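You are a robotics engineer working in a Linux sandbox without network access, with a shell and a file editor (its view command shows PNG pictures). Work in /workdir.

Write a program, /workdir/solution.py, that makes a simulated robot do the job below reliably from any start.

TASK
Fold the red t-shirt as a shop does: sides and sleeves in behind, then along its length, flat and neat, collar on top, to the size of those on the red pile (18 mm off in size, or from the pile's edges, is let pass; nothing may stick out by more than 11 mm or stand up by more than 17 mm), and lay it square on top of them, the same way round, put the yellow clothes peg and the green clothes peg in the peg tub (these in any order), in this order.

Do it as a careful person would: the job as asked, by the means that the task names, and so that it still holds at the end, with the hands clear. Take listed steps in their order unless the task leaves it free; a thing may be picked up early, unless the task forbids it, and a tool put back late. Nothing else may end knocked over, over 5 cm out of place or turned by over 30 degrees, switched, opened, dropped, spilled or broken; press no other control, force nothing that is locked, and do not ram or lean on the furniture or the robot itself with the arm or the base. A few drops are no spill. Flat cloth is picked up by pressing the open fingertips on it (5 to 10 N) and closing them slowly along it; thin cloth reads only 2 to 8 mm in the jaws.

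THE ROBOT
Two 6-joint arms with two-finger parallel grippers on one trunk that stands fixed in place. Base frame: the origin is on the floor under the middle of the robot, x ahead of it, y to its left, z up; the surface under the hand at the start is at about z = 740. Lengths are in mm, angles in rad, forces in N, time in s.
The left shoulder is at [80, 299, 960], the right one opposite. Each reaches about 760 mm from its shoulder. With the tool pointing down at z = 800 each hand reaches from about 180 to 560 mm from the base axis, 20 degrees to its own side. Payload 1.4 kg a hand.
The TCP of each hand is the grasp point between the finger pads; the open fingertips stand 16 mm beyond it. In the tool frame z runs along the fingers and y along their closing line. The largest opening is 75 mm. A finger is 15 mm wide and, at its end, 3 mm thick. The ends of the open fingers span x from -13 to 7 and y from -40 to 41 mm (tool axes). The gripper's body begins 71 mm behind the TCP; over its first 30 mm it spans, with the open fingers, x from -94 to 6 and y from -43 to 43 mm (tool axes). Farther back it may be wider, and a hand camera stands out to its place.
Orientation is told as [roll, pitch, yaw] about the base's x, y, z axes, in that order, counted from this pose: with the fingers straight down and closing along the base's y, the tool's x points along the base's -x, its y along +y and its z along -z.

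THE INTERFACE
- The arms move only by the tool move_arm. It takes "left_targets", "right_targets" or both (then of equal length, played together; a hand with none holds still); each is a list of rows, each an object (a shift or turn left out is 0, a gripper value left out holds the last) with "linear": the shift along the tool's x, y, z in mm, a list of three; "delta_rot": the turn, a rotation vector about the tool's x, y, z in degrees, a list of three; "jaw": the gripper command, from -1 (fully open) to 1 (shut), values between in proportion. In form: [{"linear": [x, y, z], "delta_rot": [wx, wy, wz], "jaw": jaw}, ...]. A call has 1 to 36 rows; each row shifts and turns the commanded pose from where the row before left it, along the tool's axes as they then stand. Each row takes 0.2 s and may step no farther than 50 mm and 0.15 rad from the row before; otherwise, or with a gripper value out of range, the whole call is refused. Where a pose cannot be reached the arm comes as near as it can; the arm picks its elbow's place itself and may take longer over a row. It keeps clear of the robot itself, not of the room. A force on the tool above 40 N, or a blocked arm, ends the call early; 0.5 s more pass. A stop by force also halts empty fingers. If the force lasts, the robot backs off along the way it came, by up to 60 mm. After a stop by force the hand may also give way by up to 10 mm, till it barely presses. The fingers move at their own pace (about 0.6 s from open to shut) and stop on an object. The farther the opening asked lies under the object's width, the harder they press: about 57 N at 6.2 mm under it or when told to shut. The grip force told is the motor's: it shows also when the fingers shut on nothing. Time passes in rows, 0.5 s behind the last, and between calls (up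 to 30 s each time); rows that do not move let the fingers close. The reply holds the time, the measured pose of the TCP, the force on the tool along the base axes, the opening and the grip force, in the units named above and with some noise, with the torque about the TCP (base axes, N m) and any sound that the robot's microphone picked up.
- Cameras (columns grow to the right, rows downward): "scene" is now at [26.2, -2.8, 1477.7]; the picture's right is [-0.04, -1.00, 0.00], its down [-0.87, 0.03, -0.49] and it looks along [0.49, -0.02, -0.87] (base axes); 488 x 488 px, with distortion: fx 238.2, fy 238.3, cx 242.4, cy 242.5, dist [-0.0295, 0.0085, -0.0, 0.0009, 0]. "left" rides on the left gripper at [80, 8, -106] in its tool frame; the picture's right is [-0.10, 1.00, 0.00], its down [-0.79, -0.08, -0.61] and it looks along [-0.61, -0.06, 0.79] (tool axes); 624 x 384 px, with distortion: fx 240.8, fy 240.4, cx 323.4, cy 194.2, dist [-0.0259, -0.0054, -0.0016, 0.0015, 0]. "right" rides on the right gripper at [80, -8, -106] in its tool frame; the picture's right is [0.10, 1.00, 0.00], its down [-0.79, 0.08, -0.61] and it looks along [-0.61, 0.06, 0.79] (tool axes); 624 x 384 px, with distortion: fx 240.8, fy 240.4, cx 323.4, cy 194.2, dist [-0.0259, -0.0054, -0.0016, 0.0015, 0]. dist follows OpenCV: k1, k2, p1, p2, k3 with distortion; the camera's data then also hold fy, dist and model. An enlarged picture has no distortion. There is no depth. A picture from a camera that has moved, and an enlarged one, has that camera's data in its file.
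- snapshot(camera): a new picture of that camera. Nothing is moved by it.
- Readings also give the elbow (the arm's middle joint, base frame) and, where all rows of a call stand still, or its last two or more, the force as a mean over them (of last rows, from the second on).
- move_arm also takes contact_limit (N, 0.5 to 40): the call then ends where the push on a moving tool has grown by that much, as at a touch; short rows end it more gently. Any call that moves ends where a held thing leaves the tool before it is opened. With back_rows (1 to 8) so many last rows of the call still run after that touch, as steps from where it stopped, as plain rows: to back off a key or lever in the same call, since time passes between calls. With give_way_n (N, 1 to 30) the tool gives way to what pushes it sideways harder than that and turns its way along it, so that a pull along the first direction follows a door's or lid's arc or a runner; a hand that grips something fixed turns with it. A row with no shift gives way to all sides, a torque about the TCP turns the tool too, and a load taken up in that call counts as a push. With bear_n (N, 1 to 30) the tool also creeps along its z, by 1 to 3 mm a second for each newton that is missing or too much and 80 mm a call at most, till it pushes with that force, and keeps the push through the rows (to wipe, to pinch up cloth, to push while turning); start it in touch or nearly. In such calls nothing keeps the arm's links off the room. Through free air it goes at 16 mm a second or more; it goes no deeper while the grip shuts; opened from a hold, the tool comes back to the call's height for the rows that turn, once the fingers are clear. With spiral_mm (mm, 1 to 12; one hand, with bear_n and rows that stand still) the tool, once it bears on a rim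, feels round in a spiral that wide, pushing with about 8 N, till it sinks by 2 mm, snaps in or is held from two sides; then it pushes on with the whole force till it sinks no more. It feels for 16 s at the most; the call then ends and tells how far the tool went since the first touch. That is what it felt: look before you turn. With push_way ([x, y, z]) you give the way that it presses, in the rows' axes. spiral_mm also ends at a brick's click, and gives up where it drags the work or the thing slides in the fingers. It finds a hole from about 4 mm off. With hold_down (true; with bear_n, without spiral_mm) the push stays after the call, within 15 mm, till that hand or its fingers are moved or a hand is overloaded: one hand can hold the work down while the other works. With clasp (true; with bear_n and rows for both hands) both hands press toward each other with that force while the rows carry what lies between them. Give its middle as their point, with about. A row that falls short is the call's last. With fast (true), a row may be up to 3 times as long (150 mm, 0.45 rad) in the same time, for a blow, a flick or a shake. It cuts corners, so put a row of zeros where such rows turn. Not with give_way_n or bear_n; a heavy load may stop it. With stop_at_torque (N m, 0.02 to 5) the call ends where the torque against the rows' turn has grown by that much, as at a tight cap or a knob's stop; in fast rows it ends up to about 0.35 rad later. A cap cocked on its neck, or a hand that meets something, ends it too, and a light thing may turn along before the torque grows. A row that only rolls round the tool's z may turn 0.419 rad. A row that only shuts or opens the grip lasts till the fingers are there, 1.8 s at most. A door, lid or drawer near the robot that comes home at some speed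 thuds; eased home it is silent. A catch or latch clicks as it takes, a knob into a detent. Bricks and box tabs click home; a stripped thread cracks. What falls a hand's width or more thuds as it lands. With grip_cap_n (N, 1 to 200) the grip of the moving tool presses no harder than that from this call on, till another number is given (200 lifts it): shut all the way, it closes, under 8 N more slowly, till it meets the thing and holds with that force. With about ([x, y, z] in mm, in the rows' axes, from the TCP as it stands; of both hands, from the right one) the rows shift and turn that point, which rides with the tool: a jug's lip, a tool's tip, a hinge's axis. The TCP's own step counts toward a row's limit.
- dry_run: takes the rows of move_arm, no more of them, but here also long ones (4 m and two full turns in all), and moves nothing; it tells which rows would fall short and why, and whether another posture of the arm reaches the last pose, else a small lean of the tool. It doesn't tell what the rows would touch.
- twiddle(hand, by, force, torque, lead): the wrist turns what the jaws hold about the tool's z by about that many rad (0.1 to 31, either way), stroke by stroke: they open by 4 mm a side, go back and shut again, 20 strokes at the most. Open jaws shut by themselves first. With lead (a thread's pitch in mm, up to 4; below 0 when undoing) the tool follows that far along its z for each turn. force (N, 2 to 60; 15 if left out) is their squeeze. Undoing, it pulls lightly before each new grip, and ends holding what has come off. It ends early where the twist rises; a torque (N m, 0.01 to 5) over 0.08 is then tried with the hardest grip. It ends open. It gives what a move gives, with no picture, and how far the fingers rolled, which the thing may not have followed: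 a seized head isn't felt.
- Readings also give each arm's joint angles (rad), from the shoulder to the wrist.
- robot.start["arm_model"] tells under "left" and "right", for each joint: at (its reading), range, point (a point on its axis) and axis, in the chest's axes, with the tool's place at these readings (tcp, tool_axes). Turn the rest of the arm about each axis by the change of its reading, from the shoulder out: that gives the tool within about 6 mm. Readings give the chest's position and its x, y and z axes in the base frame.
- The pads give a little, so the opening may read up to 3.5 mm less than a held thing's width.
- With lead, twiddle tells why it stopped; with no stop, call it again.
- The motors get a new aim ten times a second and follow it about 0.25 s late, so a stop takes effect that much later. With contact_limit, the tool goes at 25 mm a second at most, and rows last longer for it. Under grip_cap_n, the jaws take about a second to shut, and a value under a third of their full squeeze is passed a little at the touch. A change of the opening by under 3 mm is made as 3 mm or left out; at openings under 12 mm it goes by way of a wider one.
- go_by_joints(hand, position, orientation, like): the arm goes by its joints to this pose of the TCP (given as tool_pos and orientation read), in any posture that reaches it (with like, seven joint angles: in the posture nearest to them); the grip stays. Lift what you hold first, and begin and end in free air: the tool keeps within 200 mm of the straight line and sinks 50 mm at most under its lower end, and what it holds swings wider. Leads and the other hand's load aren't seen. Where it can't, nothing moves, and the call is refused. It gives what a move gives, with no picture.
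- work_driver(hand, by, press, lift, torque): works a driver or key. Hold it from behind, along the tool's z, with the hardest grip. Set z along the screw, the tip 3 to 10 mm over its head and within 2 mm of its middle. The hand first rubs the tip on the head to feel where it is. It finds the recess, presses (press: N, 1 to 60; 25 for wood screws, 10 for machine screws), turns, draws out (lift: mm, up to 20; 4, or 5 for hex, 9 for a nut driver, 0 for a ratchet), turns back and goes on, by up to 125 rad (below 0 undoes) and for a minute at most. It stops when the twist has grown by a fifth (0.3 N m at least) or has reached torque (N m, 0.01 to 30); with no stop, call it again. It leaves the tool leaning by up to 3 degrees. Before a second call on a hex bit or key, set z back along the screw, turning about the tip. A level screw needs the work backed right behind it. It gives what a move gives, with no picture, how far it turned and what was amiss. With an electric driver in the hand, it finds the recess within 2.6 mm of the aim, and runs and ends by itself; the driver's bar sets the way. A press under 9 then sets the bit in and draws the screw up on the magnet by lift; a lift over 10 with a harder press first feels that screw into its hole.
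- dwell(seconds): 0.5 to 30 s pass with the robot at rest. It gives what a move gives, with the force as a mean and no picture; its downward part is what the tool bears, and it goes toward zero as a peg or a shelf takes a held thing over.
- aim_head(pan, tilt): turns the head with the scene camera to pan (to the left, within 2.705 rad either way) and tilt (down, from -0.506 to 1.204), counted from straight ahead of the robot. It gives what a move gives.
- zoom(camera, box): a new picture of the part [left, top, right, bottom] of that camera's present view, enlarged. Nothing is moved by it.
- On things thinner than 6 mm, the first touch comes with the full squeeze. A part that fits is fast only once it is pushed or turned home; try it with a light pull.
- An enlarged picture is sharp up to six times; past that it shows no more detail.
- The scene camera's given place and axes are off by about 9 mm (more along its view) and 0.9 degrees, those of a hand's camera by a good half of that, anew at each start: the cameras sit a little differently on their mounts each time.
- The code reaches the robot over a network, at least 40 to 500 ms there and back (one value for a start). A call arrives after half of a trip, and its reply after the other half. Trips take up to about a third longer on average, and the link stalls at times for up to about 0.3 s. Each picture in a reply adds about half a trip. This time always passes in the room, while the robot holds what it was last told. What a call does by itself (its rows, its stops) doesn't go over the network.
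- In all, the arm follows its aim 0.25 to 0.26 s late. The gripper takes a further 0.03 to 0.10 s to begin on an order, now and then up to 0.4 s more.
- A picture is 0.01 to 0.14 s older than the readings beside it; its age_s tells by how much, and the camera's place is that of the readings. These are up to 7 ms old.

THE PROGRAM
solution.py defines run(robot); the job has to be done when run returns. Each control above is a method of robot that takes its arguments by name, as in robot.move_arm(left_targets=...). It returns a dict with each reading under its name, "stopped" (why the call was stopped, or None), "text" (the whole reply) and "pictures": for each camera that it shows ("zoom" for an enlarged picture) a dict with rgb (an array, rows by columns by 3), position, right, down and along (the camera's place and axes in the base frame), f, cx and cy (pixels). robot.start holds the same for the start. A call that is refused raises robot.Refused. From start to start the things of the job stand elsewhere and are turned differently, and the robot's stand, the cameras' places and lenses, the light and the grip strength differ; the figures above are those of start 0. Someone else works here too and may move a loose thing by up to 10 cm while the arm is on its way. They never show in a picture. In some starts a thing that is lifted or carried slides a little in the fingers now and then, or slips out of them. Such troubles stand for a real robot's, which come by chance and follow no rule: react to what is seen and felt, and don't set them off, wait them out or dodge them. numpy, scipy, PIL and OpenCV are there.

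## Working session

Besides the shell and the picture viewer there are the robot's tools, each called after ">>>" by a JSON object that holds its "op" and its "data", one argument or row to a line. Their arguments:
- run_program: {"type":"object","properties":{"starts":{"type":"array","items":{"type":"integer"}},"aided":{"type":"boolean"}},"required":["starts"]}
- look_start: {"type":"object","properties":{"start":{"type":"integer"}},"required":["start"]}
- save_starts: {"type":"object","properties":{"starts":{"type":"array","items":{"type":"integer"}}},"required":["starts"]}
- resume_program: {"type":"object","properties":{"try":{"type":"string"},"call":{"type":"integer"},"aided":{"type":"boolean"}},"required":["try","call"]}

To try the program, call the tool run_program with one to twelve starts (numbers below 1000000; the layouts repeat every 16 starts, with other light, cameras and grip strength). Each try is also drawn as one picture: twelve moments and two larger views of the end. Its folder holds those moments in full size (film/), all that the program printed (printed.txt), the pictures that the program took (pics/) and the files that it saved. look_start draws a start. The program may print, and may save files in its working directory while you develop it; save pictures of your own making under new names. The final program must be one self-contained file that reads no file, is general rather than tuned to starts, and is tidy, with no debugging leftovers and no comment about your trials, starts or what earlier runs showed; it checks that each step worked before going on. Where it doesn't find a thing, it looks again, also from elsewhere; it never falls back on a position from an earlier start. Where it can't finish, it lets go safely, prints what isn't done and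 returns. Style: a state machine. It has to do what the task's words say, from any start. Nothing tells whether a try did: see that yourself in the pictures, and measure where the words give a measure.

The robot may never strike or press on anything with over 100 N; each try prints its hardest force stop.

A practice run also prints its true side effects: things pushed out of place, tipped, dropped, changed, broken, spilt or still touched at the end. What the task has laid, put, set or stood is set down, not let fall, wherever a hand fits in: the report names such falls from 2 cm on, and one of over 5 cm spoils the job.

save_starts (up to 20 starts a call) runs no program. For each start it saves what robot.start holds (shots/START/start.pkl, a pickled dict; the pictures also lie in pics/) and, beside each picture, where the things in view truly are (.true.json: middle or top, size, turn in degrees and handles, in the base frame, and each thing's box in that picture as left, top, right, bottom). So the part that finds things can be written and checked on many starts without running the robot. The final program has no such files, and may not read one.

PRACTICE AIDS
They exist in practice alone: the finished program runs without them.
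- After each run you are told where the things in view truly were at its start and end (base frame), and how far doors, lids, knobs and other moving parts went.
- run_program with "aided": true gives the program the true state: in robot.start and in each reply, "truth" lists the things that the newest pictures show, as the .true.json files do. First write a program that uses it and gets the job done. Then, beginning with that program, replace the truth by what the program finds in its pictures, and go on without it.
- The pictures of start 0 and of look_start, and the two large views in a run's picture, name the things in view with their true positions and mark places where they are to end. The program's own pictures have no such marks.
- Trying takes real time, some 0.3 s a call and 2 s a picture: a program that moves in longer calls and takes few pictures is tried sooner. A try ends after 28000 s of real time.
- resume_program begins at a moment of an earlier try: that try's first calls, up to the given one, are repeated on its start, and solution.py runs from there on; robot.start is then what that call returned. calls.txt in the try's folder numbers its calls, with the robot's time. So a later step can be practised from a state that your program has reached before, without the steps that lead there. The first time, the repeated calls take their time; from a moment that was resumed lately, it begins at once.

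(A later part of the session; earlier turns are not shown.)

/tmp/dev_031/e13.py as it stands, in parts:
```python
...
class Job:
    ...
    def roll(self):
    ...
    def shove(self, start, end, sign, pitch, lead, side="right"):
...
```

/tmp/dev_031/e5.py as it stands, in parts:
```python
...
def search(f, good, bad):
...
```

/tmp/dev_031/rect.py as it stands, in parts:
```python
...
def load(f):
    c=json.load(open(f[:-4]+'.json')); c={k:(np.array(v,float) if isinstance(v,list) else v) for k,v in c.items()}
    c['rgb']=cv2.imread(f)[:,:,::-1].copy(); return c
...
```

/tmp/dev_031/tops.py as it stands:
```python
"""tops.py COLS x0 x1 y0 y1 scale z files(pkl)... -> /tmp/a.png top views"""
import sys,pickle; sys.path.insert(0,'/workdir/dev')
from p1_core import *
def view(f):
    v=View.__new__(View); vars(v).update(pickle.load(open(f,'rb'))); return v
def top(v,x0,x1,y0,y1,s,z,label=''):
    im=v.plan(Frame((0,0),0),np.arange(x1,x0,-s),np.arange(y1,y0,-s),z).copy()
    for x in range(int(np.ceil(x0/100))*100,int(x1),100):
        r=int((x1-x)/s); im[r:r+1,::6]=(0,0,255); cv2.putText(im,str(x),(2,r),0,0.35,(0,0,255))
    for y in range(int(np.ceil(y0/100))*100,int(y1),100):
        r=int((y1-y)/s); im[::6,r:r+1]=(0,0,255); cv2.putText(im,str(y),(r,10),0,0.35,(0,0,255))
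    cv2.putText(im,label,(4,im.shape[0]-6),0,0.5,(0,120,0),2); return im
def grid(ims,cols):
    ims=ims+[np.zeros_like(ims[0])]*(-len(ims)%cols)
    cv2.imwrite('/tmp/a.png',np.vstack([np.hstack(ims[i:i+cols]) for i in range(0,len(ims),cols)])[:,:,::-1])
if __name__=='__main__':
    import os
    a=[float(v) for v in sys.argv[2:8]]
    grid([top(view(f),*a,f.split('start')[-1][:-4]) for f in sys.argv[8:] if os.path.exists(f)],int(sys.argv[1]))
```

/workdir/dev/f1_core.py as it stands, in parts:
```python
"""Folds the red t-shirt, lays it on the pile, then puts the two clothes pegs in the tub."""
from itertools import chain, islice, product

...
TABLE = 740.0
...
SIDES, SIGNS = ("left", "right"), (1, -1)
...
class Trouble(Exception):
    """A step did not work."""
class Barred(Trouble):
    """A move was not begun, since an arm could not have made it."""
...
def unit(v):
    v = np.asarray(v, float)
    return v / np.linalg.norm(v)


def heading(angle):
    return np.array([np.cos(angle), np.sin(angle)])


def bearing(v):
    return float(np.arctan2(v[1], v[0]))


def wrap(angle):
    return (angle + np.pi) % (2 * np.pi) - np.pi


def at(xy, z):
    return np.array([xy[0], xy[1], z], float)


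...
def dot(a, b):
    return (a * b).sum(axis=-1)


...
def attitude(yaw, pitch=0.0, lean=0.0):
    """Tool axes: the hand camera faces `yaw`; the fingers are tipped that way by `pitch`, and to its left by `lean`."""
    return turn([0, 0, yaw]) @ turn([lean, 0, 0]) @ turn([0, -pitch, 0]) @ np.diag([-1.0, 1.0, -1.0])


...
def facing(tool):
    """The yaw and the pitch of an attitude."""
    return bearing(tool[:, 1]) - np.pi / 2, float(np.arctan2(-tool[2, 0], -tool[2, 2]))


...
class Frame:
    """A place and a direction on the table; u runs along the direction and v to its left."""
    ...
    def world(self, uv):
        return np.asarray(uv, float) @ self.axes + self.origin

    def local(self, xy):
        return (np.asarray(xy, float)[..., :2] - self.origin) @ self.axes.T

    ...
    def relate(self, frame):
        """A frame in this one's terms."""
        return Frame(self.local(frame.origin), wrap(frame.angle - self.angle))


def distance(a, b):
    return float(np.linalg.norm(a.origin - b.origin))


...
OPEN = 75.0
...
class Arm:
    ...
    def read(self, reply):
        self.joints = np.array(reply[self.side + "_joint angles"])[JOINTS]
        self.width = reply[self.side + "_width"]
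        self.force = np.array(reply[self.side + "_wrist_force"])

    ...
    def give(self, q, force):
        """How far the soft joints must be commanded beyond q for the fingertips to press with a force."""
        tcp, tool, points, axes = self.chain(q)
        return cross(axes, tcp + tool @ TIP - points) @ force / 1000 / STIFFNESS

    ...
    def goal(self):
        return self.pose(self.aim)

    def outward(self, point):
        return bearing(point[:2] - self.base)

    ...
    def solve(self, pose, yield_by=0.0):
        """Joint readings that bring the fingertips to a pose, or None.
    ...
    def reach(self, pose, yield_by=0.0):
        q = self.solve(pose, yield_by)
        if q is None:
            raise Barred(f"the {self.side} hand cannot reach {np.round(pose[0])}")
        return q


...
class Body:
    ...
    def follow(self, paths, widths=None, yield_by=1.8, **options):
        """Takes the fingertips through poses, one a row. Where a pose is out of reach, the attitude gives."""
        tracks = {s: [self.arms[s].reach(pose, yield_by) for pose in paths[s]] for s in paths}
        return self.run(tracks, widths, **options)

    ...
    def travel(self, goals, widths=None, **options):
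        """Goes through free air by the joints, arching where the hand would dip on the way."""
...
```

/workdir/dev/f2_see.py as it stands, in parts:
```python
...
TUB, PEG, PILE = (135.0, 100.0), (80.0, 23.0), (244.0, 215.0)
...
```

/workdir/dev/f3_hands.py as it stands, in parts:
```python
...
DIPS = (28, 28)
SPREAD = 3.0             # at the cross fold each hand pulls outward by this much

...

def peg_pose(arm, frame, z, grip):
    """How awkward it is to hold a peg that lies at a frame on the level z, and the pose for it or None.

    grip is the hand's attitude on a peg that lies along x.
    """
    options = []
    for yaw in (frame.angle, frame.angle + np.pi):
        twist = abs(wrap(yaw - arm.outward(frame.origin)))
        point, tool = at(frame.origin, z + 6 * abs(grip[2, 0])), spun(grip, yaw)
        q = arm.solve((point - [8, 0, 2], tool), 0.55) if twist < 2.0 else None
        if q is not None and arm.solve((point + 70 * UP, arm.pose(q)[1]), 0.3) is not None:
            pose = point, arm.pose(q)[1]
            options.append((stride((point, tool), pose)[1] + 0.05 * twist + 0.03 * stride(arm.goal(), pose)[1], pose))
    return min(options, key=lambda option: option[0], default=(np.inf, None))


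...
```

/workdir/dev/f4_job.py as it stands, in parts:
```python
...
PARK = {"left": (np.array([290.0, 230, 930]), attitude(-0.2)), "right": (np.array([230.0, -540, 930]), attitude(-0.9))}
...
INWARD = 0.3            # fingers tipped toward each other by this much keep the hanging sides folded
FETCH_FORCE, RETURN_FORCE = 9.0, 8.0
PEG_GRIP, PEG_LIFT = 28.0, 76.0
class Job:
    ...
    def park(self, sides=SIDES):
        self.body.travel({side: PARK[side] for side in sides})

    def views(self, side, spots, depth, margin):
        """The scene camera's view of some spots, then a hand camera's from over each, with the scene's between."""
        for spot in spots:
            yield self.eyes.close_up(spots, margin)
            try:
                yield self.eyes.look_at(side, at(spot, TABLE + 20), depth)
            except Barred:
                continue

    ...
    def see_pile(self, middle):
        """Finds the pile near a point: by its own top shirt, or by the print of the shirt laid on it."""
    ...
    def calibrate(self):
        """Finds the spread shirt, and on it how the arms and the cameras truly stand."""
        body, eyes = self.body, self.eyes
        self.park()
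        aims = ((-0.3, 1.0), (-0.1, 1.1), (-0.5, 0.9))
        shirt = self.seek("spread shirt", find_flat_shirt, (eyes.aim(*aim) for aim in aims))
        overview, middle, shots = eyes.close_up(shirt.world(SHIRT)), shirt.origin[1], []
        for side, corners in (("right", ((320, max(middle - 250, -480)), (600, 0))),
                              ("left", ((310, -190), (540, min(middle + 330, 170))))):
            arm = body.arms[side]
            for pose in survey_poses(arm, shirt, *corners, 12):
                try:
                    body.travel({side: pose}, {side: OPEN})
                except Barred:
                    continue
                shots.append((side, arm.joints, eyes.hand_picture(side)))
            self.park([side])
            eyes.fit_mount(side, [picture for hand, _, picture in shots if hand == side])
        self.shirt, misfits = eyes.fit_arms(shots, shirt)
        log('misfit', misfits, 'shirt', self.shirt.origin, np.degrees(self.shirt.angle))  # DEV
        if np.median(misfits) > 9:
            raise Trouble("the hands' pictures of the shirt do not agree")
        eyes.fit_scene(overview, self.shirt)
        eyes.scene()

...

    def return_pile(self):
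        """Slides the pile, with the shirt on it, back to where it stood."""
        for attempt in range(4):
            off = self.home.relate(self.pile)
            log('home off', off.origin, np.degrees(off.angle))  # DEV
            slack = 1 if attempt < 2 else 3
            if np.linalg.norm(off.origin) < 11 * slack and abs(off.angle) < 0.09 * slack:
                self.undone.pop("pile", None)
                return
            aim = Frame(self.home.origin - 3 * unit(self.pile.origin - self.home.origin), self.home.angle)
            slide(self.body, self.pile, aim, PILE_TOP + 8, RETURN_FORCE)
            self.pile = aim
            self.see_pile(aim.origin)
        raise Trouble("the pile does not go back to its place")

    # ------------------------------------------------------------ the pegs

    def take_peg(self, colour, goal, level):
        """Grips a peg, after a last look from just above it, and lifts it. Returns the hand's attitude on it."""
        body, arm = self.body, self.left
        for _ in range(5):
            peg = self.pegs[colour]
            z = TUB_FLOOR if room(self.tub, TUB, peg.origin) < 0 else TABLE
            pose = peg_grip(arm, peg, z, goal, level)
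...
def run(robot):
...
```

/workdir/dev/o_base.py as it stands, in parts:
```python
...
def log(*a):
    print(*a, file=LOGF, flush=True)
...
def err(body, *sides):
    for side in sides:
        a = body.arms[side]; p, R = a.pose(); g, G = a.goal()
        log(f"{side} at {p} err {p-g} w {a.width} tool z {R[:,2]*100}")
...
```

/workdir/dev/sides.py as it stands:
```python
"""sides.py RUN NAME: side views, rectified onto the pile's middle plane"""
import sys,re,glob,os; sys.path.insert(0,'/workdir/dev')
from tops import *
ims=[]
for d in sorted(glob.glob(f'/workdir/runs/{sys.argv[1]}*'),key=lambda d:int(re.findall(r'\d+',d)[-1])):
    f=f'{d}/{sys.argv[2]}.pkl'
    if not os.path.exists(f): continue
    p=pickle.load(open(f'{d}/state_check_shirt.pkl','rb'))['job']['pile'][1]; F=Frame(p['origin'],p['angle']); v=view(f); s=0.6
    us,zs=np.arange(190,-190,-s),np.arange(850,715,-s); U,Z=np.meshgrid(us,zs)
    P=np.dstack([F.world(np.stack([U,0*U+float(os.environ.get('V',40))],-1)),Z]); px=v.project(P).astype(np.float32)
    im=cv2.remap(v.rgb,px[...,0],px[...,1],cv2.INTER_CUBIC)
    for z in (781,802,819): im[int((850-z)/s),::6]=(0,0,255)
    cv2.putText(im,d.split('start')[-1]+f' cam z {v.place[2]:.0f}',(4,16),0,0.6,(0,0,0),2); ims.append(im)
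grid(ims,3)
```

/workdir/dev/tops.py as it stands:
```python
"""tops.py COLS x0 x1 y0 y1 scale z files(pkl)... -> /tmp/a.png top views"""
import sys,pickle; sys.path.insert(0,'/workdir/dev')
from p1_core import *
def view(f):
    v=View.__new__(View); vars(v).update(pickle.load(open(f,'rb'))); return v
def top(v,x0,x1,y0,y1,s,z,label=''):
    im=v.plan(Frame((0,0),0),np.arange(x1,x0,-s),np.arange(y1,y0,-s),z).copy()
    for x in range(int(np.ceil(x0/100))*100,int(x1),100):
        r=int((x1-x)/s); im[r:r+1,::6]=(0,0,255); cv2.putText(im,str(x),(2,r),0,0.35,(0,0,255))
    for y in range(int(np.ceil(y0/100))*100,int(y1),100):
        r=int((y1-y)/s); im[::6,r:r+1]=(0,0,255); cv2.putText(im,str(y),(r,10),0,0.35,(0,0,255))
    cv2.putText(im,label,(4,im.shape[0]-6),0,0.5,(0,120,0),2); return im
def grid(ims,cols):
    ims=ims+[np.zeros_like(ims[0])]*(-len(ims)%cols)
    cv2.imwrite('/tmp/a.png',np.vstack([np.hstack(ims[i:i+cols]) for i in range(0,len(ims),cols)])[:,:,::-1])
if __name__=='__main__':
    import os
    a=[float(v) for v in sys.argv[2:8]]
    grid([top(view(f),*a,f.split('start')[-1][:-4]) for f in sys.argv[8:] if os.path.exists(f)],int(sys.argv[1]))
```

```bash
cd /workdir; sed -n '218,228p' runs/025_start4/log.txt | cut -c1-200; sed -n '240,260p' runs/025_start5/log.txt | cut -c1-200; for s in 1 12 8; do tail -22 runs/025_start$s/log.txt | cut -c1-160; done | grep -v "snapshot\|zoom" | head -50; python3 dev/sides.py 034 side1
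```

```text
  #214 t=250.8 zoom  {'camera': 'scene', 'box': [245, 205, 377, 337]}   
f4 truth {'centre': [318.0, -369.0, 796.0], 'corners': [[450.0, -424.0, 788.0], [408.0, -234.0, 799.0], [200.0, -279.0, 781.0], [267.0, -499.0, 795.0]], 'top_z': 835.0, 'own_corners': [[425.0, -271.0,
piles [([323.0, -367.0, 771.0], -76.0), ([336.0, -387.0, 750.0], -77.0)]
===== return_pile 214
  #216 t=254.8 move_arm 15  l:w72.5 F[0.7, -2.5, 0.2]  
  #218 t=257.6 move_arm 10  l:w72.5 F[-0.7, 2.6, 1.2]  
  #219 t=257.6 snapshot  {'camera': 'left'}   
  #221 t=260.1 move_arm 9  l:w72.5 F[2.1, -4.8, -1.1] stopped in row 8 (left hand): the force on the tool passed its limit at 40 N (the readings are from after the stop); the commanded pose is now the
trouble stopped in row 8 (left hand): the force on the tool passed its limit at 40 N (the readings are from after the stop); the commanded pose is now the measured one
  #222 t=260.1 snapshot  {'camera': 'scene'}   
  #239 t=297.0 move_arm 10  l:w45.4 F[-1.0, 1.0, -0.4] r:w46.1 F[-0.7, 0.5, 0.7]  
  #241 t=301.8 move_arm 20  l:w45.4 F[-1.4, 0.0, 0.2] r:w46.1 F[0.1, -1.9, 0.3]  
  #242 t=301.8 zoom  {'camera': 'scene', 'box': [240, 192, 378, 331]}   
f4 truth {'centre': [304.0, -361.0, 794.0], 'corners': [[470.0, -433.0, 786.0], [385.0, -249.0, 797.0], [191.0, -270.0, 805.0], [254.0, -469.0, 791.0]], 'top_z': 828.0, 'own_corners': [[393.0, -269.0,
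piles [([327.0, -360.0, 771.0], -85.0), ([343.0, -399.0, 750.0], -89.0)]
===== return_pile 242
  #244 t=306.2 move_arm 17  l:w72.5 F[-1.9, 2.7, -1.2]  
  #246 t=309.1 move_arm 10  l:w72.3 F[-0.5, 1.3, 1.8]  
  #247 t=309.1 snapshot  {'camera': 'left'}   
  #249 t=311.9 move_arm 9  l:w71.5 F[-2.4, 3.9, 8.8]  
left at [ 364.5 -380.9  786.6] err [ 6.3 -6.8 38.6] w 71.5 tool z [  4.4 -93.9 -34.1]
  #251 t=314.5 move_arm 9  l:w71.5 F[-0.2, -1.1, 0.2]  
  #253 t=319.1 move_arm 19  l:w71.5 F[0.0, -0.6, 0.0]  
  #255 t=323.7 move_arm 19  r:w72.0 F[-0.7, -0.3, 0.1]  
  #257 t=326.4 move_arm 9  r:w72.0 F[-1.4, 0.2, 1.4]  
  #258 t=326.4 snapshot  {'camera': 'right'}   
  #260 t=329.6 move_arm 15  r:w72.0 F[2.4, -1.2, 0.6] stopped in row 12 (right hand): the force on the tool passed its limit at 40 N (the readings are from after the stop); the commanded pose is now t
trouble stopped in row 12 (right hand): the force on the tool passed its limit at 40 N (the readings are from after the stop); the commanded pose is now the measured one
  #261 t=329.6 snapshot  {'camera': 'scene'}   
  #186 t=245.9 move_arm 4  l:w73.6 F[3.4, -2.4, 0.4] r:w74.1 F[0.6, 0.3, -1.7]  
pinch left [446.4 -16.4 745.9] [-88.3  20.1]
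pinch right [ 435.7 -200.8  745.6] [63.  17.2]
  #188 t=250.2 move_arm 16  l:w4.4 F[4.2, -0.8, 10.2] r:w3.6 F[0.3, -1.8, 11.3]  
closed left [ 9.6  4.3 -2.5] 4.4 [ 4.2 -0.8 10.2]
closed right [17.2 -6.9  0.7] 3.6 [ 0.3 -1.8 11.3]
  #190 t=252.3 move_arm 6  l:w4.2 F[-1.3, 1.3, -0.6] r:w3.6 F[1.4, -0.4, -1.3]  
f1 corner widths [4.2, 3.6]
f1 truth {'centre': [330.0, -96.0, 759.0], 'corners': [[454.0, -164.0, 756.0], [436.0, 8.0, 764.0], [275.0, 54.0, 756.0], [286.0, -208.0, 747.0]], 'top_z': 809.
grips {'left': array([140.7,  83.2]), 'right': array([170.7, -82.4])}
  #195 t=256.4 move_arm 12  l:w4.2 F[0.3, 0.3, 0.1] r:w3.6 F[1.2, -0.9, -0.1]  
  #197 t=258.5 move_arm 6  l:w4.2 F[0.8, -2.1, -0.6] r:w3.6 F[0.2, 0.7, -1.2]  
f2 truth {'centre': [251.0, -131.0, 808.0], 'corners': [[285.0, 12.0, 759.0], [252.0, 22.0, 757.0], [175.0, -207.0, 748.0], [280.0, -251.0, 942.0]], 'top_z': 98
  #201 t=258.5 dry_run 11    left hand would fall short: row 9 (row 9: the arm would meet the other arm; short by 4.0 mm and 0.017 rad; no clear posture reaches
trouble left hand would fall short: row 9 (row 9: the arm would meet the other arm; short by 4.0 mm and 0.017 rad; no clear posture reaches the last pose from h
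f2 truth {'centre': [262.0, -171.0, 897.0], 'corners': [[276.0, -61.0, 940.0], [218.0, -68.0, 832.0], [206.0, -268.0, 850.0], [295.0, -252.0, 969.0]], 'top_z': 
  #219 t=263.0 move_arm 11  l:w7.8 F[-0.3, 2.4, -1.8] r:w7.3 F[0.5, 1.3, -1.3]  
left at [ 242.2 -298.9  963.3] err [-1.  -3.3 -4.2] w 7.8 tool z [ 27.8 -64.4 -71.3]
right at [ 272.7 -456.4  965.5] err [-1.7  5.8 -1.8] w 7.3 tool z [ 27.2  40.1 -87.5]
  #221 t=264.8 move_arm 5  l:w7.8 F[-0.1, 2.2, -1.5] r:w7.3 F[1.4, 0.2, 0.1]  
  #223 t=268.8 move_arm 16  l:w7.8 F[-2.8, 4.8, 0.7] r:w7.3 F[0.1, -0.2, 2.9]  
left at [ 383.3 -265.   796.5] err [-2.3  1.8  3.4] w 7.8 tool z [ 10.8 -66.5 -73.9]
right at [ 412.3 -426.9  795.1] err [-4.5  6.5  2. ] w 7.3 tool z [ -0.8  38.6 -92.2]
f3 truth {'centre': [339.0, -367.0, 796.0], 'corners': [[444.0, -424.0, 800.0], [378.0, -249.0, 797.0], [223.0, -281.0, 802.0], [248.0, -473.0, 794.0]], 'top_z'
  #228 t=272.2 move_arm 11  l:w46.0 F[-1.8, 2.4, -0.4] r:w46.3 F[-1.4, 0.4, 0.1]  
  #230 t=277.1 move_arm 20  l:w46.0 F[-0.2, 0.2, -0.1] r:w46.3 F[0.0, -0.9, -0.8]  
f4 truth {'centre': [340.0, -367.0, 796.0], 'corners': [[467.0, -421.0, 783.0], [401.0, -236.0, 798.0], [220.0, -282.0, 801.0], [247.0, -473.0, 792.0]], 'top_z'
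piles [([352.0, -363.0, 771.0], -80.0), ([355.0, -364.0, 750.0], -82.0)]
===== return_pile 231
  #233 t=280.4 move_arm 12  r:w70.2 F[1.0, -0.6, 0.8]  
  #234 t=280.4 dry_run 7    right hand would fall short: row 5 (row 5: the arm would meet the robot's body; short by 19.0 mm and 0.07 rad; no clear posture reac
trouble right hand would fall short: row 5 (row 5: the arm would meet the robot's body; short by 19.0 mm and 0.07 rad; no clear posture reaches the last pose fr
f3 truth {'centre': [291.0, -375.0, 798.0], 'corners': [[393.0, -443.0, 817.0], [339.0, -263.0, 793.0], [195.0, -265.0, 753.0], [217.0, -464.0, 804.0]], 'top_z'
  #221 t=250.1 move_arm 10  l:w46.2 F[2.3, -2.5, 0.2] r:w46.0 F[-1.6, 1.3, -1.0]  
  #223 t=254.5 move_arm 19  l:w46.2 F[-0.4, -0.5, -0.6] r:w46.0 F[3.9, 5.8, -0.5]  the right forearm leant on something, up to 18 N
f4 truth {'centre': [291.0, -375.0, 797.0], 'corners': [[401.0, -478.0, 787.0], [338.0, -246.0, 786.0], [189.0, -262.0, 752.0], [207.0, -461.0, 803.0]], 'top_z'
piles [([316.0, -374.0, 771.0], -76.0), ([319.0, -375.0, 750.0], -78.0)]
===== return_pile 224
  #226 t=257.1 move_arm 9  r:w69.9 F[-0.2, 0.0, -0.3]  the right forearm leant on something, up to 16 N
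  #228 t=259.0 move_arm 6  r:w69.7 F[-0.3, 0.8, 11.4]  
pressed [-10.1   2.1   0.3] [-0.3  0.8 11.4]
  #230 t=260.8 move_arm 6  r:w69.9 F[-3.4, 2.6, 6.5]  
drag miss [ 29.7 -20.9] [-3.4  2.6  6.5]
  #232 t=263.1 move_arm 8  r:w69.9 F[1.6, -0.5, 1.1]  
  #234 t=265.4 move_arm 8  r:w69.9 F[0.0, 0.0, 0.0]  
  #237 t=268.5 move_arm 12  r:w69.9 F[0.4, 1.3, 0.2]  
g1 truth {'centre': [351.0, -427.0, 796.0], 'corners': [[466.0, -535.0, 796.0], [410.0, -300.0, 791.0], [262.0, -302.0, 762.0], [255.0, -502.0, 800.0]], 'top_z'
piles [([366.0, -416.0, 771.0], -80.0), ([369.0, -417.0, 750.0], -82.0)]
pile back [5.1 3.8] 7.999999999999986
```

View /tmp/a.png

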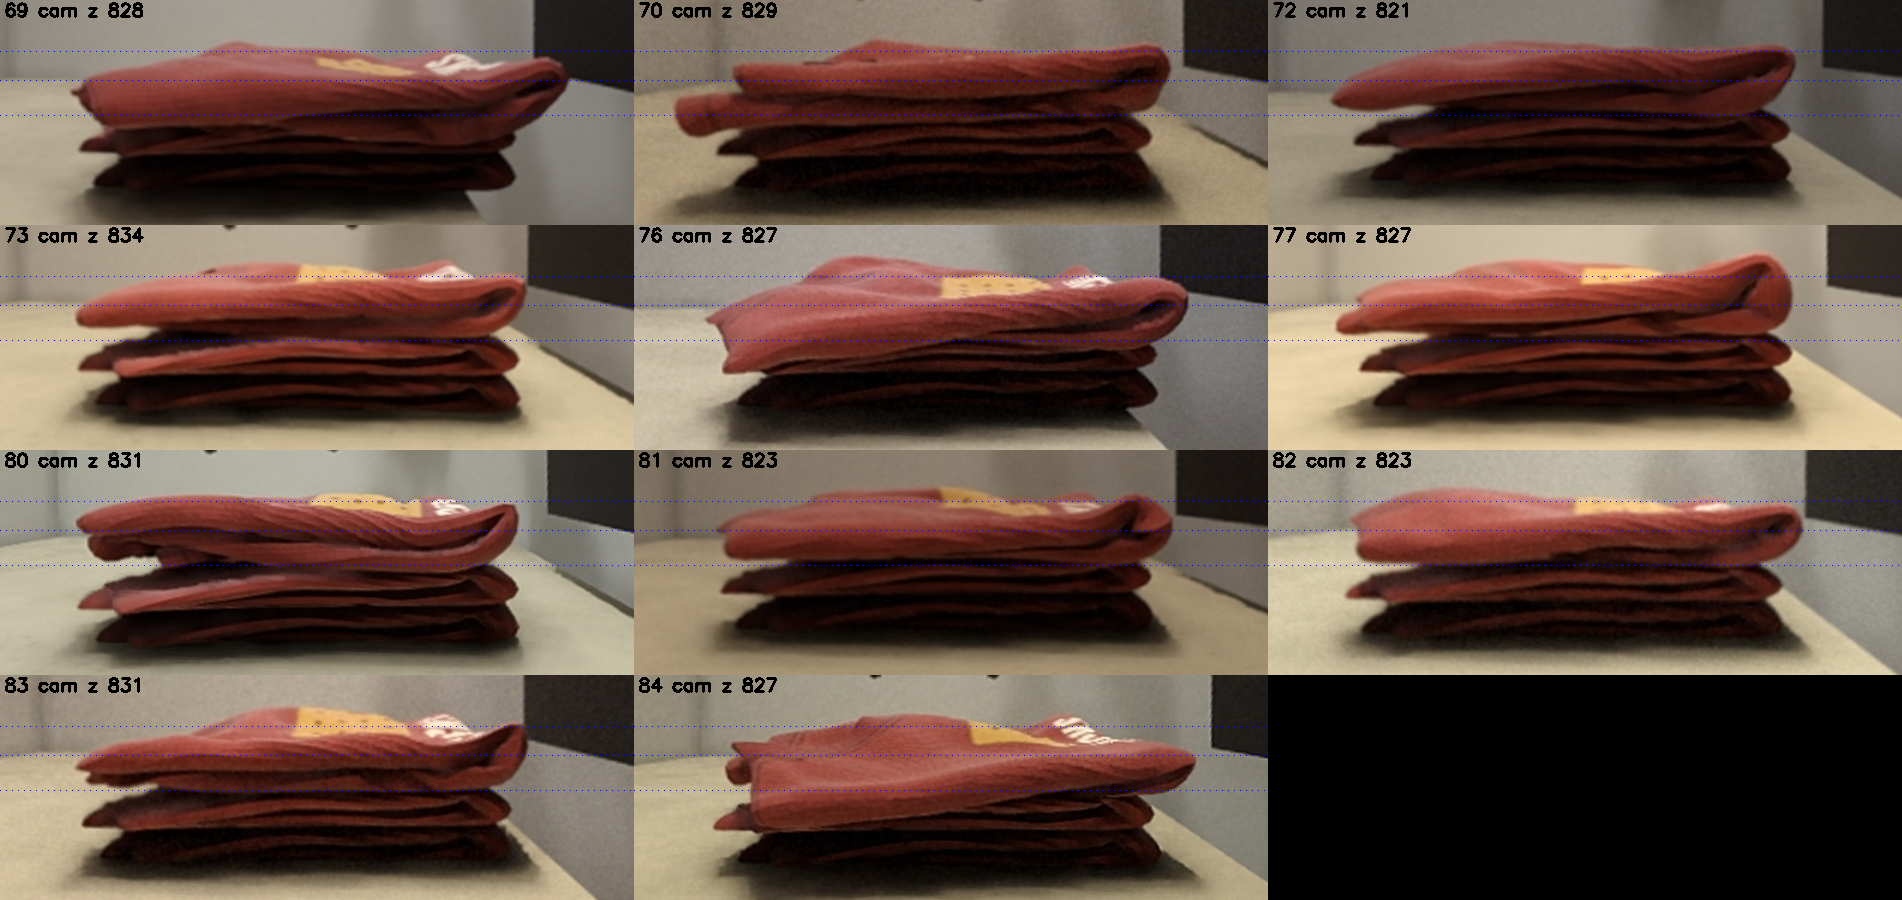

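```bash
cd /workdir; python3 - <<'E'
import glob,re,numpy as np,pickle
np.set_printoptions(precision=2,suppress=True,linewidth=200)
s=pickle.load(open('shots/0/start.pkl','rb')); print(np.array(s['arm_model']['right']['range']).T)
rows=[]
for d in sorted(glob.glob('runs/03[134]*')):
    t=open(d+'/log.txt').read()
    if 'strip widths' not in t: continue
    a=t[t.index('===== fold_sides'):t.index('strip widths')]
    R=[np.array(x.split(),float) for x in re.findall(r'right at \[.*?\] err \[(.*?)\]',a)]; L=[np.array(x.split(),float) for x in re.findall(r'left at \[.*?\] err \[(.*?)\]',a)]
    P=[np.array(x.split(),float) for x in re.findall(r'right at \[(.*?)\]',a)]
    pin=re.findall(r'pinch right \[(.*?)\]',t[:t.index('===== fold_sides')])[-1].split()
    W=float(re.search(r'strip widths \[(.*?)\]',t).group(1).split()[1]); own=eval(re.search(r'own (\[.*\])',a[a.index('seen'):]).group(1)); neck=eval(re.search(r'neck (\[.*?\])',a[a.index('seen'):]).group(1))
    w=re.findall(r'right at .*? w (\S+)',a)[0]
    rows.append((W,d[5:],int(d.split('start')[1])%16,'topz',P[0][2],'dy',round(P[0][1]-float(pin[1])),'Rerr',R[0],R[1],R[2],'w',w,'tip',own[2][:2],'neck',neck[:2]))
for r in sorted(rows): print(*r)
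E
```

```text
[[-2.58 -1.54  0.    0.03 -1.54  0.03 -2.06]
 [ 3.02  2.06  0.    3.05  1.54  3.11  2.06]]
177.3 034_start77 13 topz 1149.9 dy 158 Rerr [ -2.7   2.5 -21.6] [-2.6  0.3 -2. ] [-1.2  0.  -1.7] w 2.7 tip [399, 29] neck [476, -3]
180.7 034_start80 0 topz 1163.6 dy 40 Rerr [-2.6  3.  -7.9] [ -6.8  -0.9 -14.1] [-1.8 -0.6 -4.7] w 3.6 tip [391, 15] neck [476, -6]
183.7 031_start12 12 topz 1151.2 dy 48 Rerr [-5.7  0.1 -6.2] [-5.5 -0.6 -6.2] [-3.8 -0.8 -0.5] w 2.9 tip [377, 86] neck [474, -3]
186.8 033_start60 12 topz 1158.4 dy 39 Rerr [ -1.6   3.7 -13.2] [-3.5  1.8  5.9] [-2.6 -1.   2.5] w 2.7 tip [376, 83] neck [475, -6]
188.8 031_start5 5 topz 1144.1 dy 155 Rerr [ -4.    4.1 -12.7] [ -6.6   2.3 -10.5] [-2.7 -1.7  1.9] w 2.7 tip [380, 75] neck [473, 5]
190.3 034_start82 2 topz 1166.9 dy 173 Rerr [-3.2  0.2 -4.8] [-6.1 -1.6 -9.8] [-1.6 -2.2 -0.7] w 2.9 tip [386, 69] neck [475, 4]
193.1 031_start9 9 topz 1146.8 dy -22 Rerr [ -4.9   3.  -10.1] [ -5.9  -0.4 -12.3] [-1.8 -1.4 -0.8] w 3.4 tip [380, 65] neck [474, 4]
193.8 034_start73 9 topz 1160.6 dy -30 Rerr [ -5.5   8.1 -10.9] [ -6.3   1.9 -12.6] [-3.1  1.5  1. ] w 2.6 tip [378, 73] neck [473, -3]
194.2 031_start15 15 topz 1152.7 dy -9 Rerr [-2.7  3.6 -4.6] [ -4.5  -1.6 -24.6] [-1.4 -1.9 -1.9] w 3.7 tip [383, 69] neck [474, 8]
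195.4 034_start72 8 topz 1160.2 dy -10 Rerr [ -1.    3.  -11.2] [ -4.3  -1.  -14.1] [-2.   0.2  0.8] w 3.0 tip [383, 62] neck [474, 6]
195.5 033_start53 5 topz 1153.9 dy 154 Rerr [ -2.6   5.  -17.8] [-7.3  3.5 -3.8] [-1.7 -2.9 -0.5] w 2.6 tip [380, 62] neck [470, 13]
196.4 033_start48 0 topz 1160.2 dy 31 Rerr [ -1.4   3.  -11.5] [ -6.    0.5 -12.2] [-4.  -1.5 -1.1] w 2.6 tip [372, 70] neck [476, -3]
197.3 031_start0 0 topz 1134.6 dy 38 Rerr [ -1.    0.6 -22.5] [-4.  -0.1 -8.7] [-1.3  0.2 -4.2] w 2.9 tip [383, 65] neck [473, 5]
198.7 031_start7 7 topz 1159.2 dy 105 Rerr [-7.9 -1.9  2. ] [ -6.2   0.  -10.5] [-2.1  1.6  2.3] w 2.6 tip [389, 59] neck [474, 8]
199.2 033_start50 2 topz 1155.4 dy 171 Rerr [ -3.1   2.4 -16.3] [ -4.6  -2.3 -11.7] [-2.  -2.1 -3.8] w 3.8 tip [379, 56] neck [476, 9]
199.3 034_start83 3 topz 1157.5 dy 155 Rerr [ -4.2   4.9 -14.2] [ -8.5   1.7 -13.9] [-5.6  1.8  0.8] w 4.1 tip [401, 27] neck [473, 3]
200.8 033_start49 1 topz 1152.7 dy 101 Rerr [ -1.8   3.7 -18.3] [-5.2  5.7 -2.1] [-4.8 -2.1 -3.4] w 2.8 tip [390, 55] neck [474, 11]
201.4 031_start1 1 topz 1154.1 dy 105 Rerr [-7.1 -1.3 -2.5] [-6.2 -1.5 -8.5] [-2.  -0.7 -0.9] w 2.6 tip [382, 57] neck [470, 7]
201.6 033_start51 3 topz 1157.4 dy 158 Rerr [ -1.9  11.4 -14.3] [-9.6  4.9 -0.9] [-5.7 -0.8 -1.9] w 3.0 tip [383, 59] neck [472, 11]
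202.6 033_start54 6 topz 1150.9 dy 173 Rerr [ -1.7   2.2 -20.1] [ -5.2  -3.1 -10. ] [-3.3 -0.8 -3.4] w 2.8 tip [393, 55] neck [478, 12]
203.0 031_start3 3 topz 1151.0 dy 149 Rerr [-7.3 -3.1 -6.2] [-5.1 -2.  -7.3] [-0.8 -1.   0.5] w 3.0 tip [394, 56] neck [473, 9]
204.4 033_start55 7 topz 1156.1 dy 103 Rerr [ -3.9   0.2 -15.5] [-6.3 -0.8 -7.3] [-3.2 -0.4 -1.1] w 2.6 tip [378, 50] neck [475, 14]
204.6 031_start8 8 topz 1149.0 dy -1 Rerr [-4.   6.  -8.1] [-5.8 -2.8 -9. ] [-0.8  0.8 -1.9] w 3.1 tip [382, 43] neck [471, 14]
204.7 031_start6 6 topz 1142.0 dy 180 Rerr [ -3.2   3.6 -14.4] [-4.4  0.  -5.2] [-0.9  0.   0.5] w 2.7 tip [391, 53] neck [477, 7]
208.5 034_start81 1 topz 1166.3 dy 98 Rerr [-2.4 -0.5 -4.8] [-2.6 -2.4 -9. ] [-1.7  0.3 -3.4] w 2.9 tip [389, 32] neck [472, 10]
209.3 033_start62 14 topz 1163.6 dy 18 Rerr [-4.3  6.2 -8. ] [-5.5  6.2 -4.2] [-3.   0.  -2.4] w 2.6 tip [385, 46] neck [472, 13]
210.3 034_start76 12 topz 1161.3 dy 44 Rerr [ -3.3   3.6 -10.4] [ -4.9   2.1 -13.3] [1.4 0.4 6. ] w 3.1 tip [371, 51] neck [469, 12]
212.6 033_start56 8 topz 1160.3 dy -10 Rerr [ -3.4   4.9 -11.2] [ -6.7   0.  -14.6] [-1.4 -0.3  1.4] w 3.0 tip [371, 46] neck [473, 14]
219.3 034_start70 6 topz 1152.9 dy 178 Rerr [ -3.7   6.8 -18.1] [ -2.7  -0.2 -11.6] [-4.5 -0.  -2.9] w 2.6 tip [391, 34] neck [479, 21]
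219.8 031_start2 2 topz 1142.2 dy 183 Rerr [ -2.5   0.9 -14.9] [-4.4 -1.6 -6.3] [-1.  -1.5 -0.1] w 2.5 tip [393, 36] neck [482, 21]
224.5 034_start69 5 topz 1156.4 dy 150 Rerr [ -5.4   6.2 -15. ] [ -9.2  -1.5 -20. ] [-2.3  0.2  0.4] w 3.5 tip [383, 26] neck [466, 24]
228.3 033_start68 4 topz 1161.6 dy 193 Rerr [ -5.   -3.3 -10. ] [-3.6 -1.4 -0.9] [-1.6 -1.1  0.5] w 2.4 tip [379, 33] neck [484, 18]
228.3 034_start84 4 topz 1163.3 dy 200 Rerr [-5.3  3.5 -8.4] [ -7.   -3.4 -18.9] [-0.6  0.5 -2.1] w 4.0 tip [392, 17] neck [474, 18]
```

```bash
cd /workdir; mkdir -p dev/old/v034; cp dev/f?_*.py dev/old/v034/; python3 - <<'E'
import re
p='dev/f3_hands.py'; t=open(p).read()
new='''def shove(body, start, end):
    """Pushes the pile toward a frame with open fingertips set low against one of its sides. Returns where it is left.

    The push is kept nearly square to that side, and goes as far as the better placed hand reaches.
    """
    spin = wrap(end.angle - start.angle)
    quarter = round(bearing(Frame(start.origin, start.angle + spin / 2).local(end.origin)) / (np.pi / 2))
    depth, breadth = np.roll(PILE, quarter)
    mean = Frame(start.origin, start.angle + spin / 2 + quarter * np.pi / 2)
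    ahead, aside = mean.local(end.origin)
    slant, curve = np.clip(aside / ahead, -0.45, 0.45), np.clip(spin / ahead, -1 / 600, 1 / 600)
    offset = np.clip(-slant * depth / 2 - curve * 130 ** 2, 50 - breadth / 2, breadth / 2 - 50)
    push = at(PUSH_FORCE * unit(np.dot([1, slant], mean.axes)), 0)

    def pile(gone):
        return Frame(mean.world([gone, slant * gone]), start.angle + curve * gone)

    def pose(gone, gap=0.0, height=0.0):
        face = Frame(pile(gone).origin, pile(gone).angle + quarter * np.pi / 2)
        return at(face.world([-depth / 2 - 6 - gap, offset]), TABLE + 10 + height), attitude(face.angle, PUSH_PITCH)

    def stretch(arm):
        reachable = takewhile(lambda gone: arm.solve(pose(gone), 0.05) is not None, np.linspace(0, ahead, int(ahead / 15) + 2))
        return list(reachable)

    for arm in sorted(body.arms.values(), key=lambda arm: -len(stretch(arm))):
        steps = stretch(arm)
        if len(steps) < 2:
            break
        angles = [arm.reach(pose(gone), 0.05) for gone in steps]
        try:
            body.travel({arm.side: pose(0, 28, 110)}, {arm.side: OPEN})
            body.follow({arm.side: [pose(0, 28, height) for height in (80, 55, 34, 18, 8, 2)]})
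            log('shove', arm.side, start.origin, 'quarter', quarter, 'ahead', round(ahead), round(steps[-1]), 'slant', round(slant, 2), 'offset', round(offset)); err(body, arm.side)  # DEV
            body.run({arm.side: [arm.reach(pose(0, gap), 0.2) for gap in (18, 8)] + [q + arm.give(q, push) for q in angles]})
        except Barred:
            log('barred', arm.side)  # DEV
            body.travel({arm.side: (at(arm.goal()[0], TABLE + 130), arm.goal()[1])})
            continue
        log('shoved', arm.pose()[0] - pose(steps[-1])[0], arm.force, np.degrees(facing(arm.pose()[1])) - np.degrees(facing(pose(steps[-1])[1])))  # DEV
        body.follow({arm.side: [pose(steps[-1], *back) for back in ((8, 1), (20, 5), (28, 25), (28, 65), (28, 110))]})
        return pile(steps[-1])
    raise Barred("no hand gets at the pile's side")


def peg_pose('''
t=t.replace("def peg_pose(",new,1)
t=t.replace("SPREAD = 3.0 ","PUSH_PITCH, PUSH_FORCE = 0.72, 2.0\nSPREAD = 3.0 ")
open(p,'w').write(t)
p='dev/f1_core.py'; t=open(p).read()
t=t.replace("import chain, islice, product","import chain, islice, product, takewhile")
open(p,'w').write(t)
p='dev/f4_job.py'; t=open(p).read()
a=t.index('    def return_pile(self):'); b=t.index('    # ------------------------------------------------------------ the pegs')
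t=t[:a]+'''    def return_pile(self):
        """Pushes the pile, with the shirt on it, back to where it stood."""
        for attempt in range(5):
            log('home off', self.home.relate(self.pile).origin, np.degrees(self.home.relate(self.pile).angle))  # DEV
            if distance(self.home, self.pile) < (9 if attempt < 3 else 20):
                break
            try:
                self.pile = shove(self.body, self.pile, self.home)
            except Barred:
                log('shove barred')  # DEV
                break
            self.see_pile(self.pile.origin)
        if distance(self.home, self.pile) > 35 or abs(self.home.relate(self.pile).angle) > 0.35:
            raise Trouble("the pile is not back in its place")
        self.undone.pop("pile", None)

'''+t[b:]
t=t.replace("FETCH_FORCE, RETURN_FORCE = 9.0, 8.0","FETCH_FORCE = 13.0")
t=t.replace('''    def views(self, side''','''    def gather(self):
        """Draws in a hand that stands far out to its side, so that it does not sweep the room on its way to the table."""
        for (side, arm), sign in zip(self.body.arms.items(), SIGNS):
            (point, tool), parked = arm.goal(), arm.outward(PARK[side][0])
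            if sign * (arm.outward(point) - parked) > 0.6:
                for angle in (arm.outward(point), parked):
                    self.body.travel({side: (at(arm.base + 180 * heading(angle), TABLE + 220), tool)})

    def views(self, side''',1)
t=t.replace('''        body, eyes = self.body, self.eyes
        self.park()''','''        body, eyes = self.body, self.eyes
        self.gather()
        self.park()''',1)
open(p,'w').write(t)
E
cat dev/fake.py | head -120; cat dev/t_fake.py
```

```text
"""kinematic stand-in to catch coding errors before a real run"""
import sys,pickle,numpy as np,importlib.util,os,json,glob
def load(path='/workdir/solution.py'):
    sp=importlib.util.spec_from_file_location('sol',path); m=importlib.util.module_from_spec(sp); sys.modules['sol']=m; sp.loader.exec_module(m); return m
class Fake:
    class Refused(Exception): pass
    def __init__(s,m,st):
        s.m=m; s.start=st; s.A={h:m.Arm(h,st) for h in m.SIDES}; s.cmd={h:s.A[h].command for h in s.A}; s.r={k:v for k,v in st.items() if k not in('arm_model','truth')}; s.r.update(text='',stopped=None,time_s=0.); s.trace=[]
    def move_arm(s,**k):
        n=0
        for h in s.A:
            rows=k.get(h+'_targets',[]); n=max(n,len(rows)); assert len(rows)<=36
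            for row in rows:
                p,R=s.cmd[h]; d=np.array(row.get('linear',[0,0,0.])); w=np.radians(row.get('delta_rot',[0,0,0.]))
                assert np.linalg.norm(d)<=50 and np.linalg.norm(w)<=0.15
                s.cmd[h]=p,R=p+R@d,R@s.m.turn(w)
                q=s.A[h].unchain(p+R@s.m.TIP,R[None])[0]
                s.r[h+'_joint angles']=list(np.r_[q[:2],0,q[2:]])
                if 'jaw' in row: s.r[h+'_width']=max(3,(1-row['jaw'])*37.5)
        s.r['time_s']+=0.2*n+0.5
        return dict(s.r)
    def dry_run(s,**k): return dict(text='every row is in reach',stopped=None)
    def __getattr__(s,name):
        def f(**k):
            r=dict(s.r); P=dict(s.start['pictures']); P['zoom']=P['scene']; r['pictures']=P; return r
        return f
import sys; sys.path.insert(0,'/workdir/dev')
from fake import *
from layouts import PILE
import clear, clear2
PILE.update({3:(403,-647,1),10:(340,-651,16)})
RAD=np.array([45,45,47,43,22,14,13,15.]); BP=np.array([55.6,17,17,1,1,13.6,184,876,70,62,0,470])
os.makedirs('/tmp/f',exist_ok=True); os.chdir('/tmp/f'); open('log.txt','w')
m=load(); del sys.modules['sol']
class F(Fake):
    def move_arm(s,**k):
        n=max(len(k.get(h+'_targets',[])) for h in s.A); G=[]
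        for i in range(n):
            r=Fake.move_arm(s,**{a:v[i:i+1] for a,v in k.items() if a.endswith('targets')}); s.r['time_s']-=0.5
            q={h:np.array(r[h+'_joint angles'])[m.JOINTS] for h in s.A}
            G.append(min([clear.gap(s.A,q['left'],q['right'],RAD,True)]+[(lambda g:(g[0]+8,h+' '+g[1],g[2]))(clear2.bodygap(s.A[h],q[h],BP,True)) for h in s.A])+(i,))
            B=s.A['left'].bulk(q['left']); fr=(B[:,1]+B[:,3]-W['fridge'])[B[:,0]+B[:,3]>270].max(initial=-99)
            if fr>-20: G.append((-fr,'fridge','',i))
        s.r['time_s']+=0.5
        for h in s.A:
            if s.r[h+'_width']<=3: s.r[h+'_width']=18 if W.get('peg') else 6.5
        g=min(G); fr=sys._getframe(1); names=[]
        while fr:
            if fr.f_code.co_filename.endswith('solution.py') and fr.f_code.co_name not in ('g','send','run','follow'): names.append(f'{fr.f_code.co_name}:{fr.f_lineno}')
            fr=fr.f_back
        if g[0]<LIM: print('   gap',round(g[0]),*g[1:],n,*names)
        return dict(s.r)
LIM=float(os.environ.get('LIM',9)); W={}
fr=lambda t:m.Frame(t['centre'],np.radians(t['yaw']))
slide0,grip0=m.slide,m.Body.grip
def slide(body,a,b,*k): slide0(body,a,b,*k); W['pile']=b
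def grip(body,sides,opening,**k):
    if k.get('grip_cap_n')==m.PEG_GRIP:
        p=body.arms['left'].goal()[0]; W['peg']=min(m.PEGS,key=lambda c:np.linalg.norm(W[c].origin-p[:2]))
    elif W.get('peg'):
        p,R=body.arms['left'].goal(); W[W.pop('peg')]=m.Frame(p,m.facing(R)[0])
    return grip0(body,sides,opening,**k)
m.slide,m.Body.grip=slide,grip; m.save_view=lambda *a:0
for s in map(int,sys.argv[1:]):
    st=pickle.load(open(f'/workdir/shots/{s}/start.pkl','rb'))
    T={}
    for f in glob.glob(f'/workdir/shots/{s}/pics/*.true.json'):
        for t in json.load(open(f))['things']: T[t['name']]=t
    p=PILE.get(s,(420,-660,0)); T['red t-shirt'].setdefault('top_z',0); T['folded red t-shirt']=dict(name='folded red t-shirt',centre=[p[0],p[1],771],yaw=p[2]-90)
    st['truth']=list(T.values())+[dict(name='folded red t-shirt',centre=[p[0],p[1],750],yaw=p[2]-90)]; t=T['red t-shirt']; hem=np.array(t['own_corners'])[:2,:2].mean(0)
    W.clear(); W.update(pile=m.Frame(p,np.radians(p[2])),fridge=T['peg tub']['centre'][1]+260,**{c:fr(T[c+' clothes peg']) for c in m.PEGS})
    m.find_flat_shirt=lambda v: m.Frame(hem,m.bearing(np.array(t['neck'][:2])-hem))
    m.Eyes.fit_arms=lambda self,shots,shirt:(shirt,0); m.Eyes.fit_scene=lambda *a:0; m.Eyes.fit_mount=lambda *a:0
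    m.survey_poses=lambda *a:[]
    m.fit_pattern=lambda v,o,g,*a:(g,1)
    m.find_pile=lambda *a:W['pile']; m.find_tub=lambda v:fr(T['peg tub']); m.find_peg=lambda v,c:W[c]
    m.find_load=lambda *a:m.Outline([m.rectangle(85,85)+[-35,0]]); m.find_loaded_pile=lambda *a:W["pile"]
    def outline(view,z,pile=None):
        job=m.JOB[0]
        if z>760: return m.rim(W['pile'],m.PILE)
        P=m.Outline([m.SHIRT]).points; P[:,1]=np.clip(P[:,1],-105,105)
        return job.lane.world(P+[0,3])
    m.cloth_outline=outline
    try: print(s); m.run(F(m,st))
    except Exception as e:
        import traceback; print(s,traceback.format_exc()[-500:])
```

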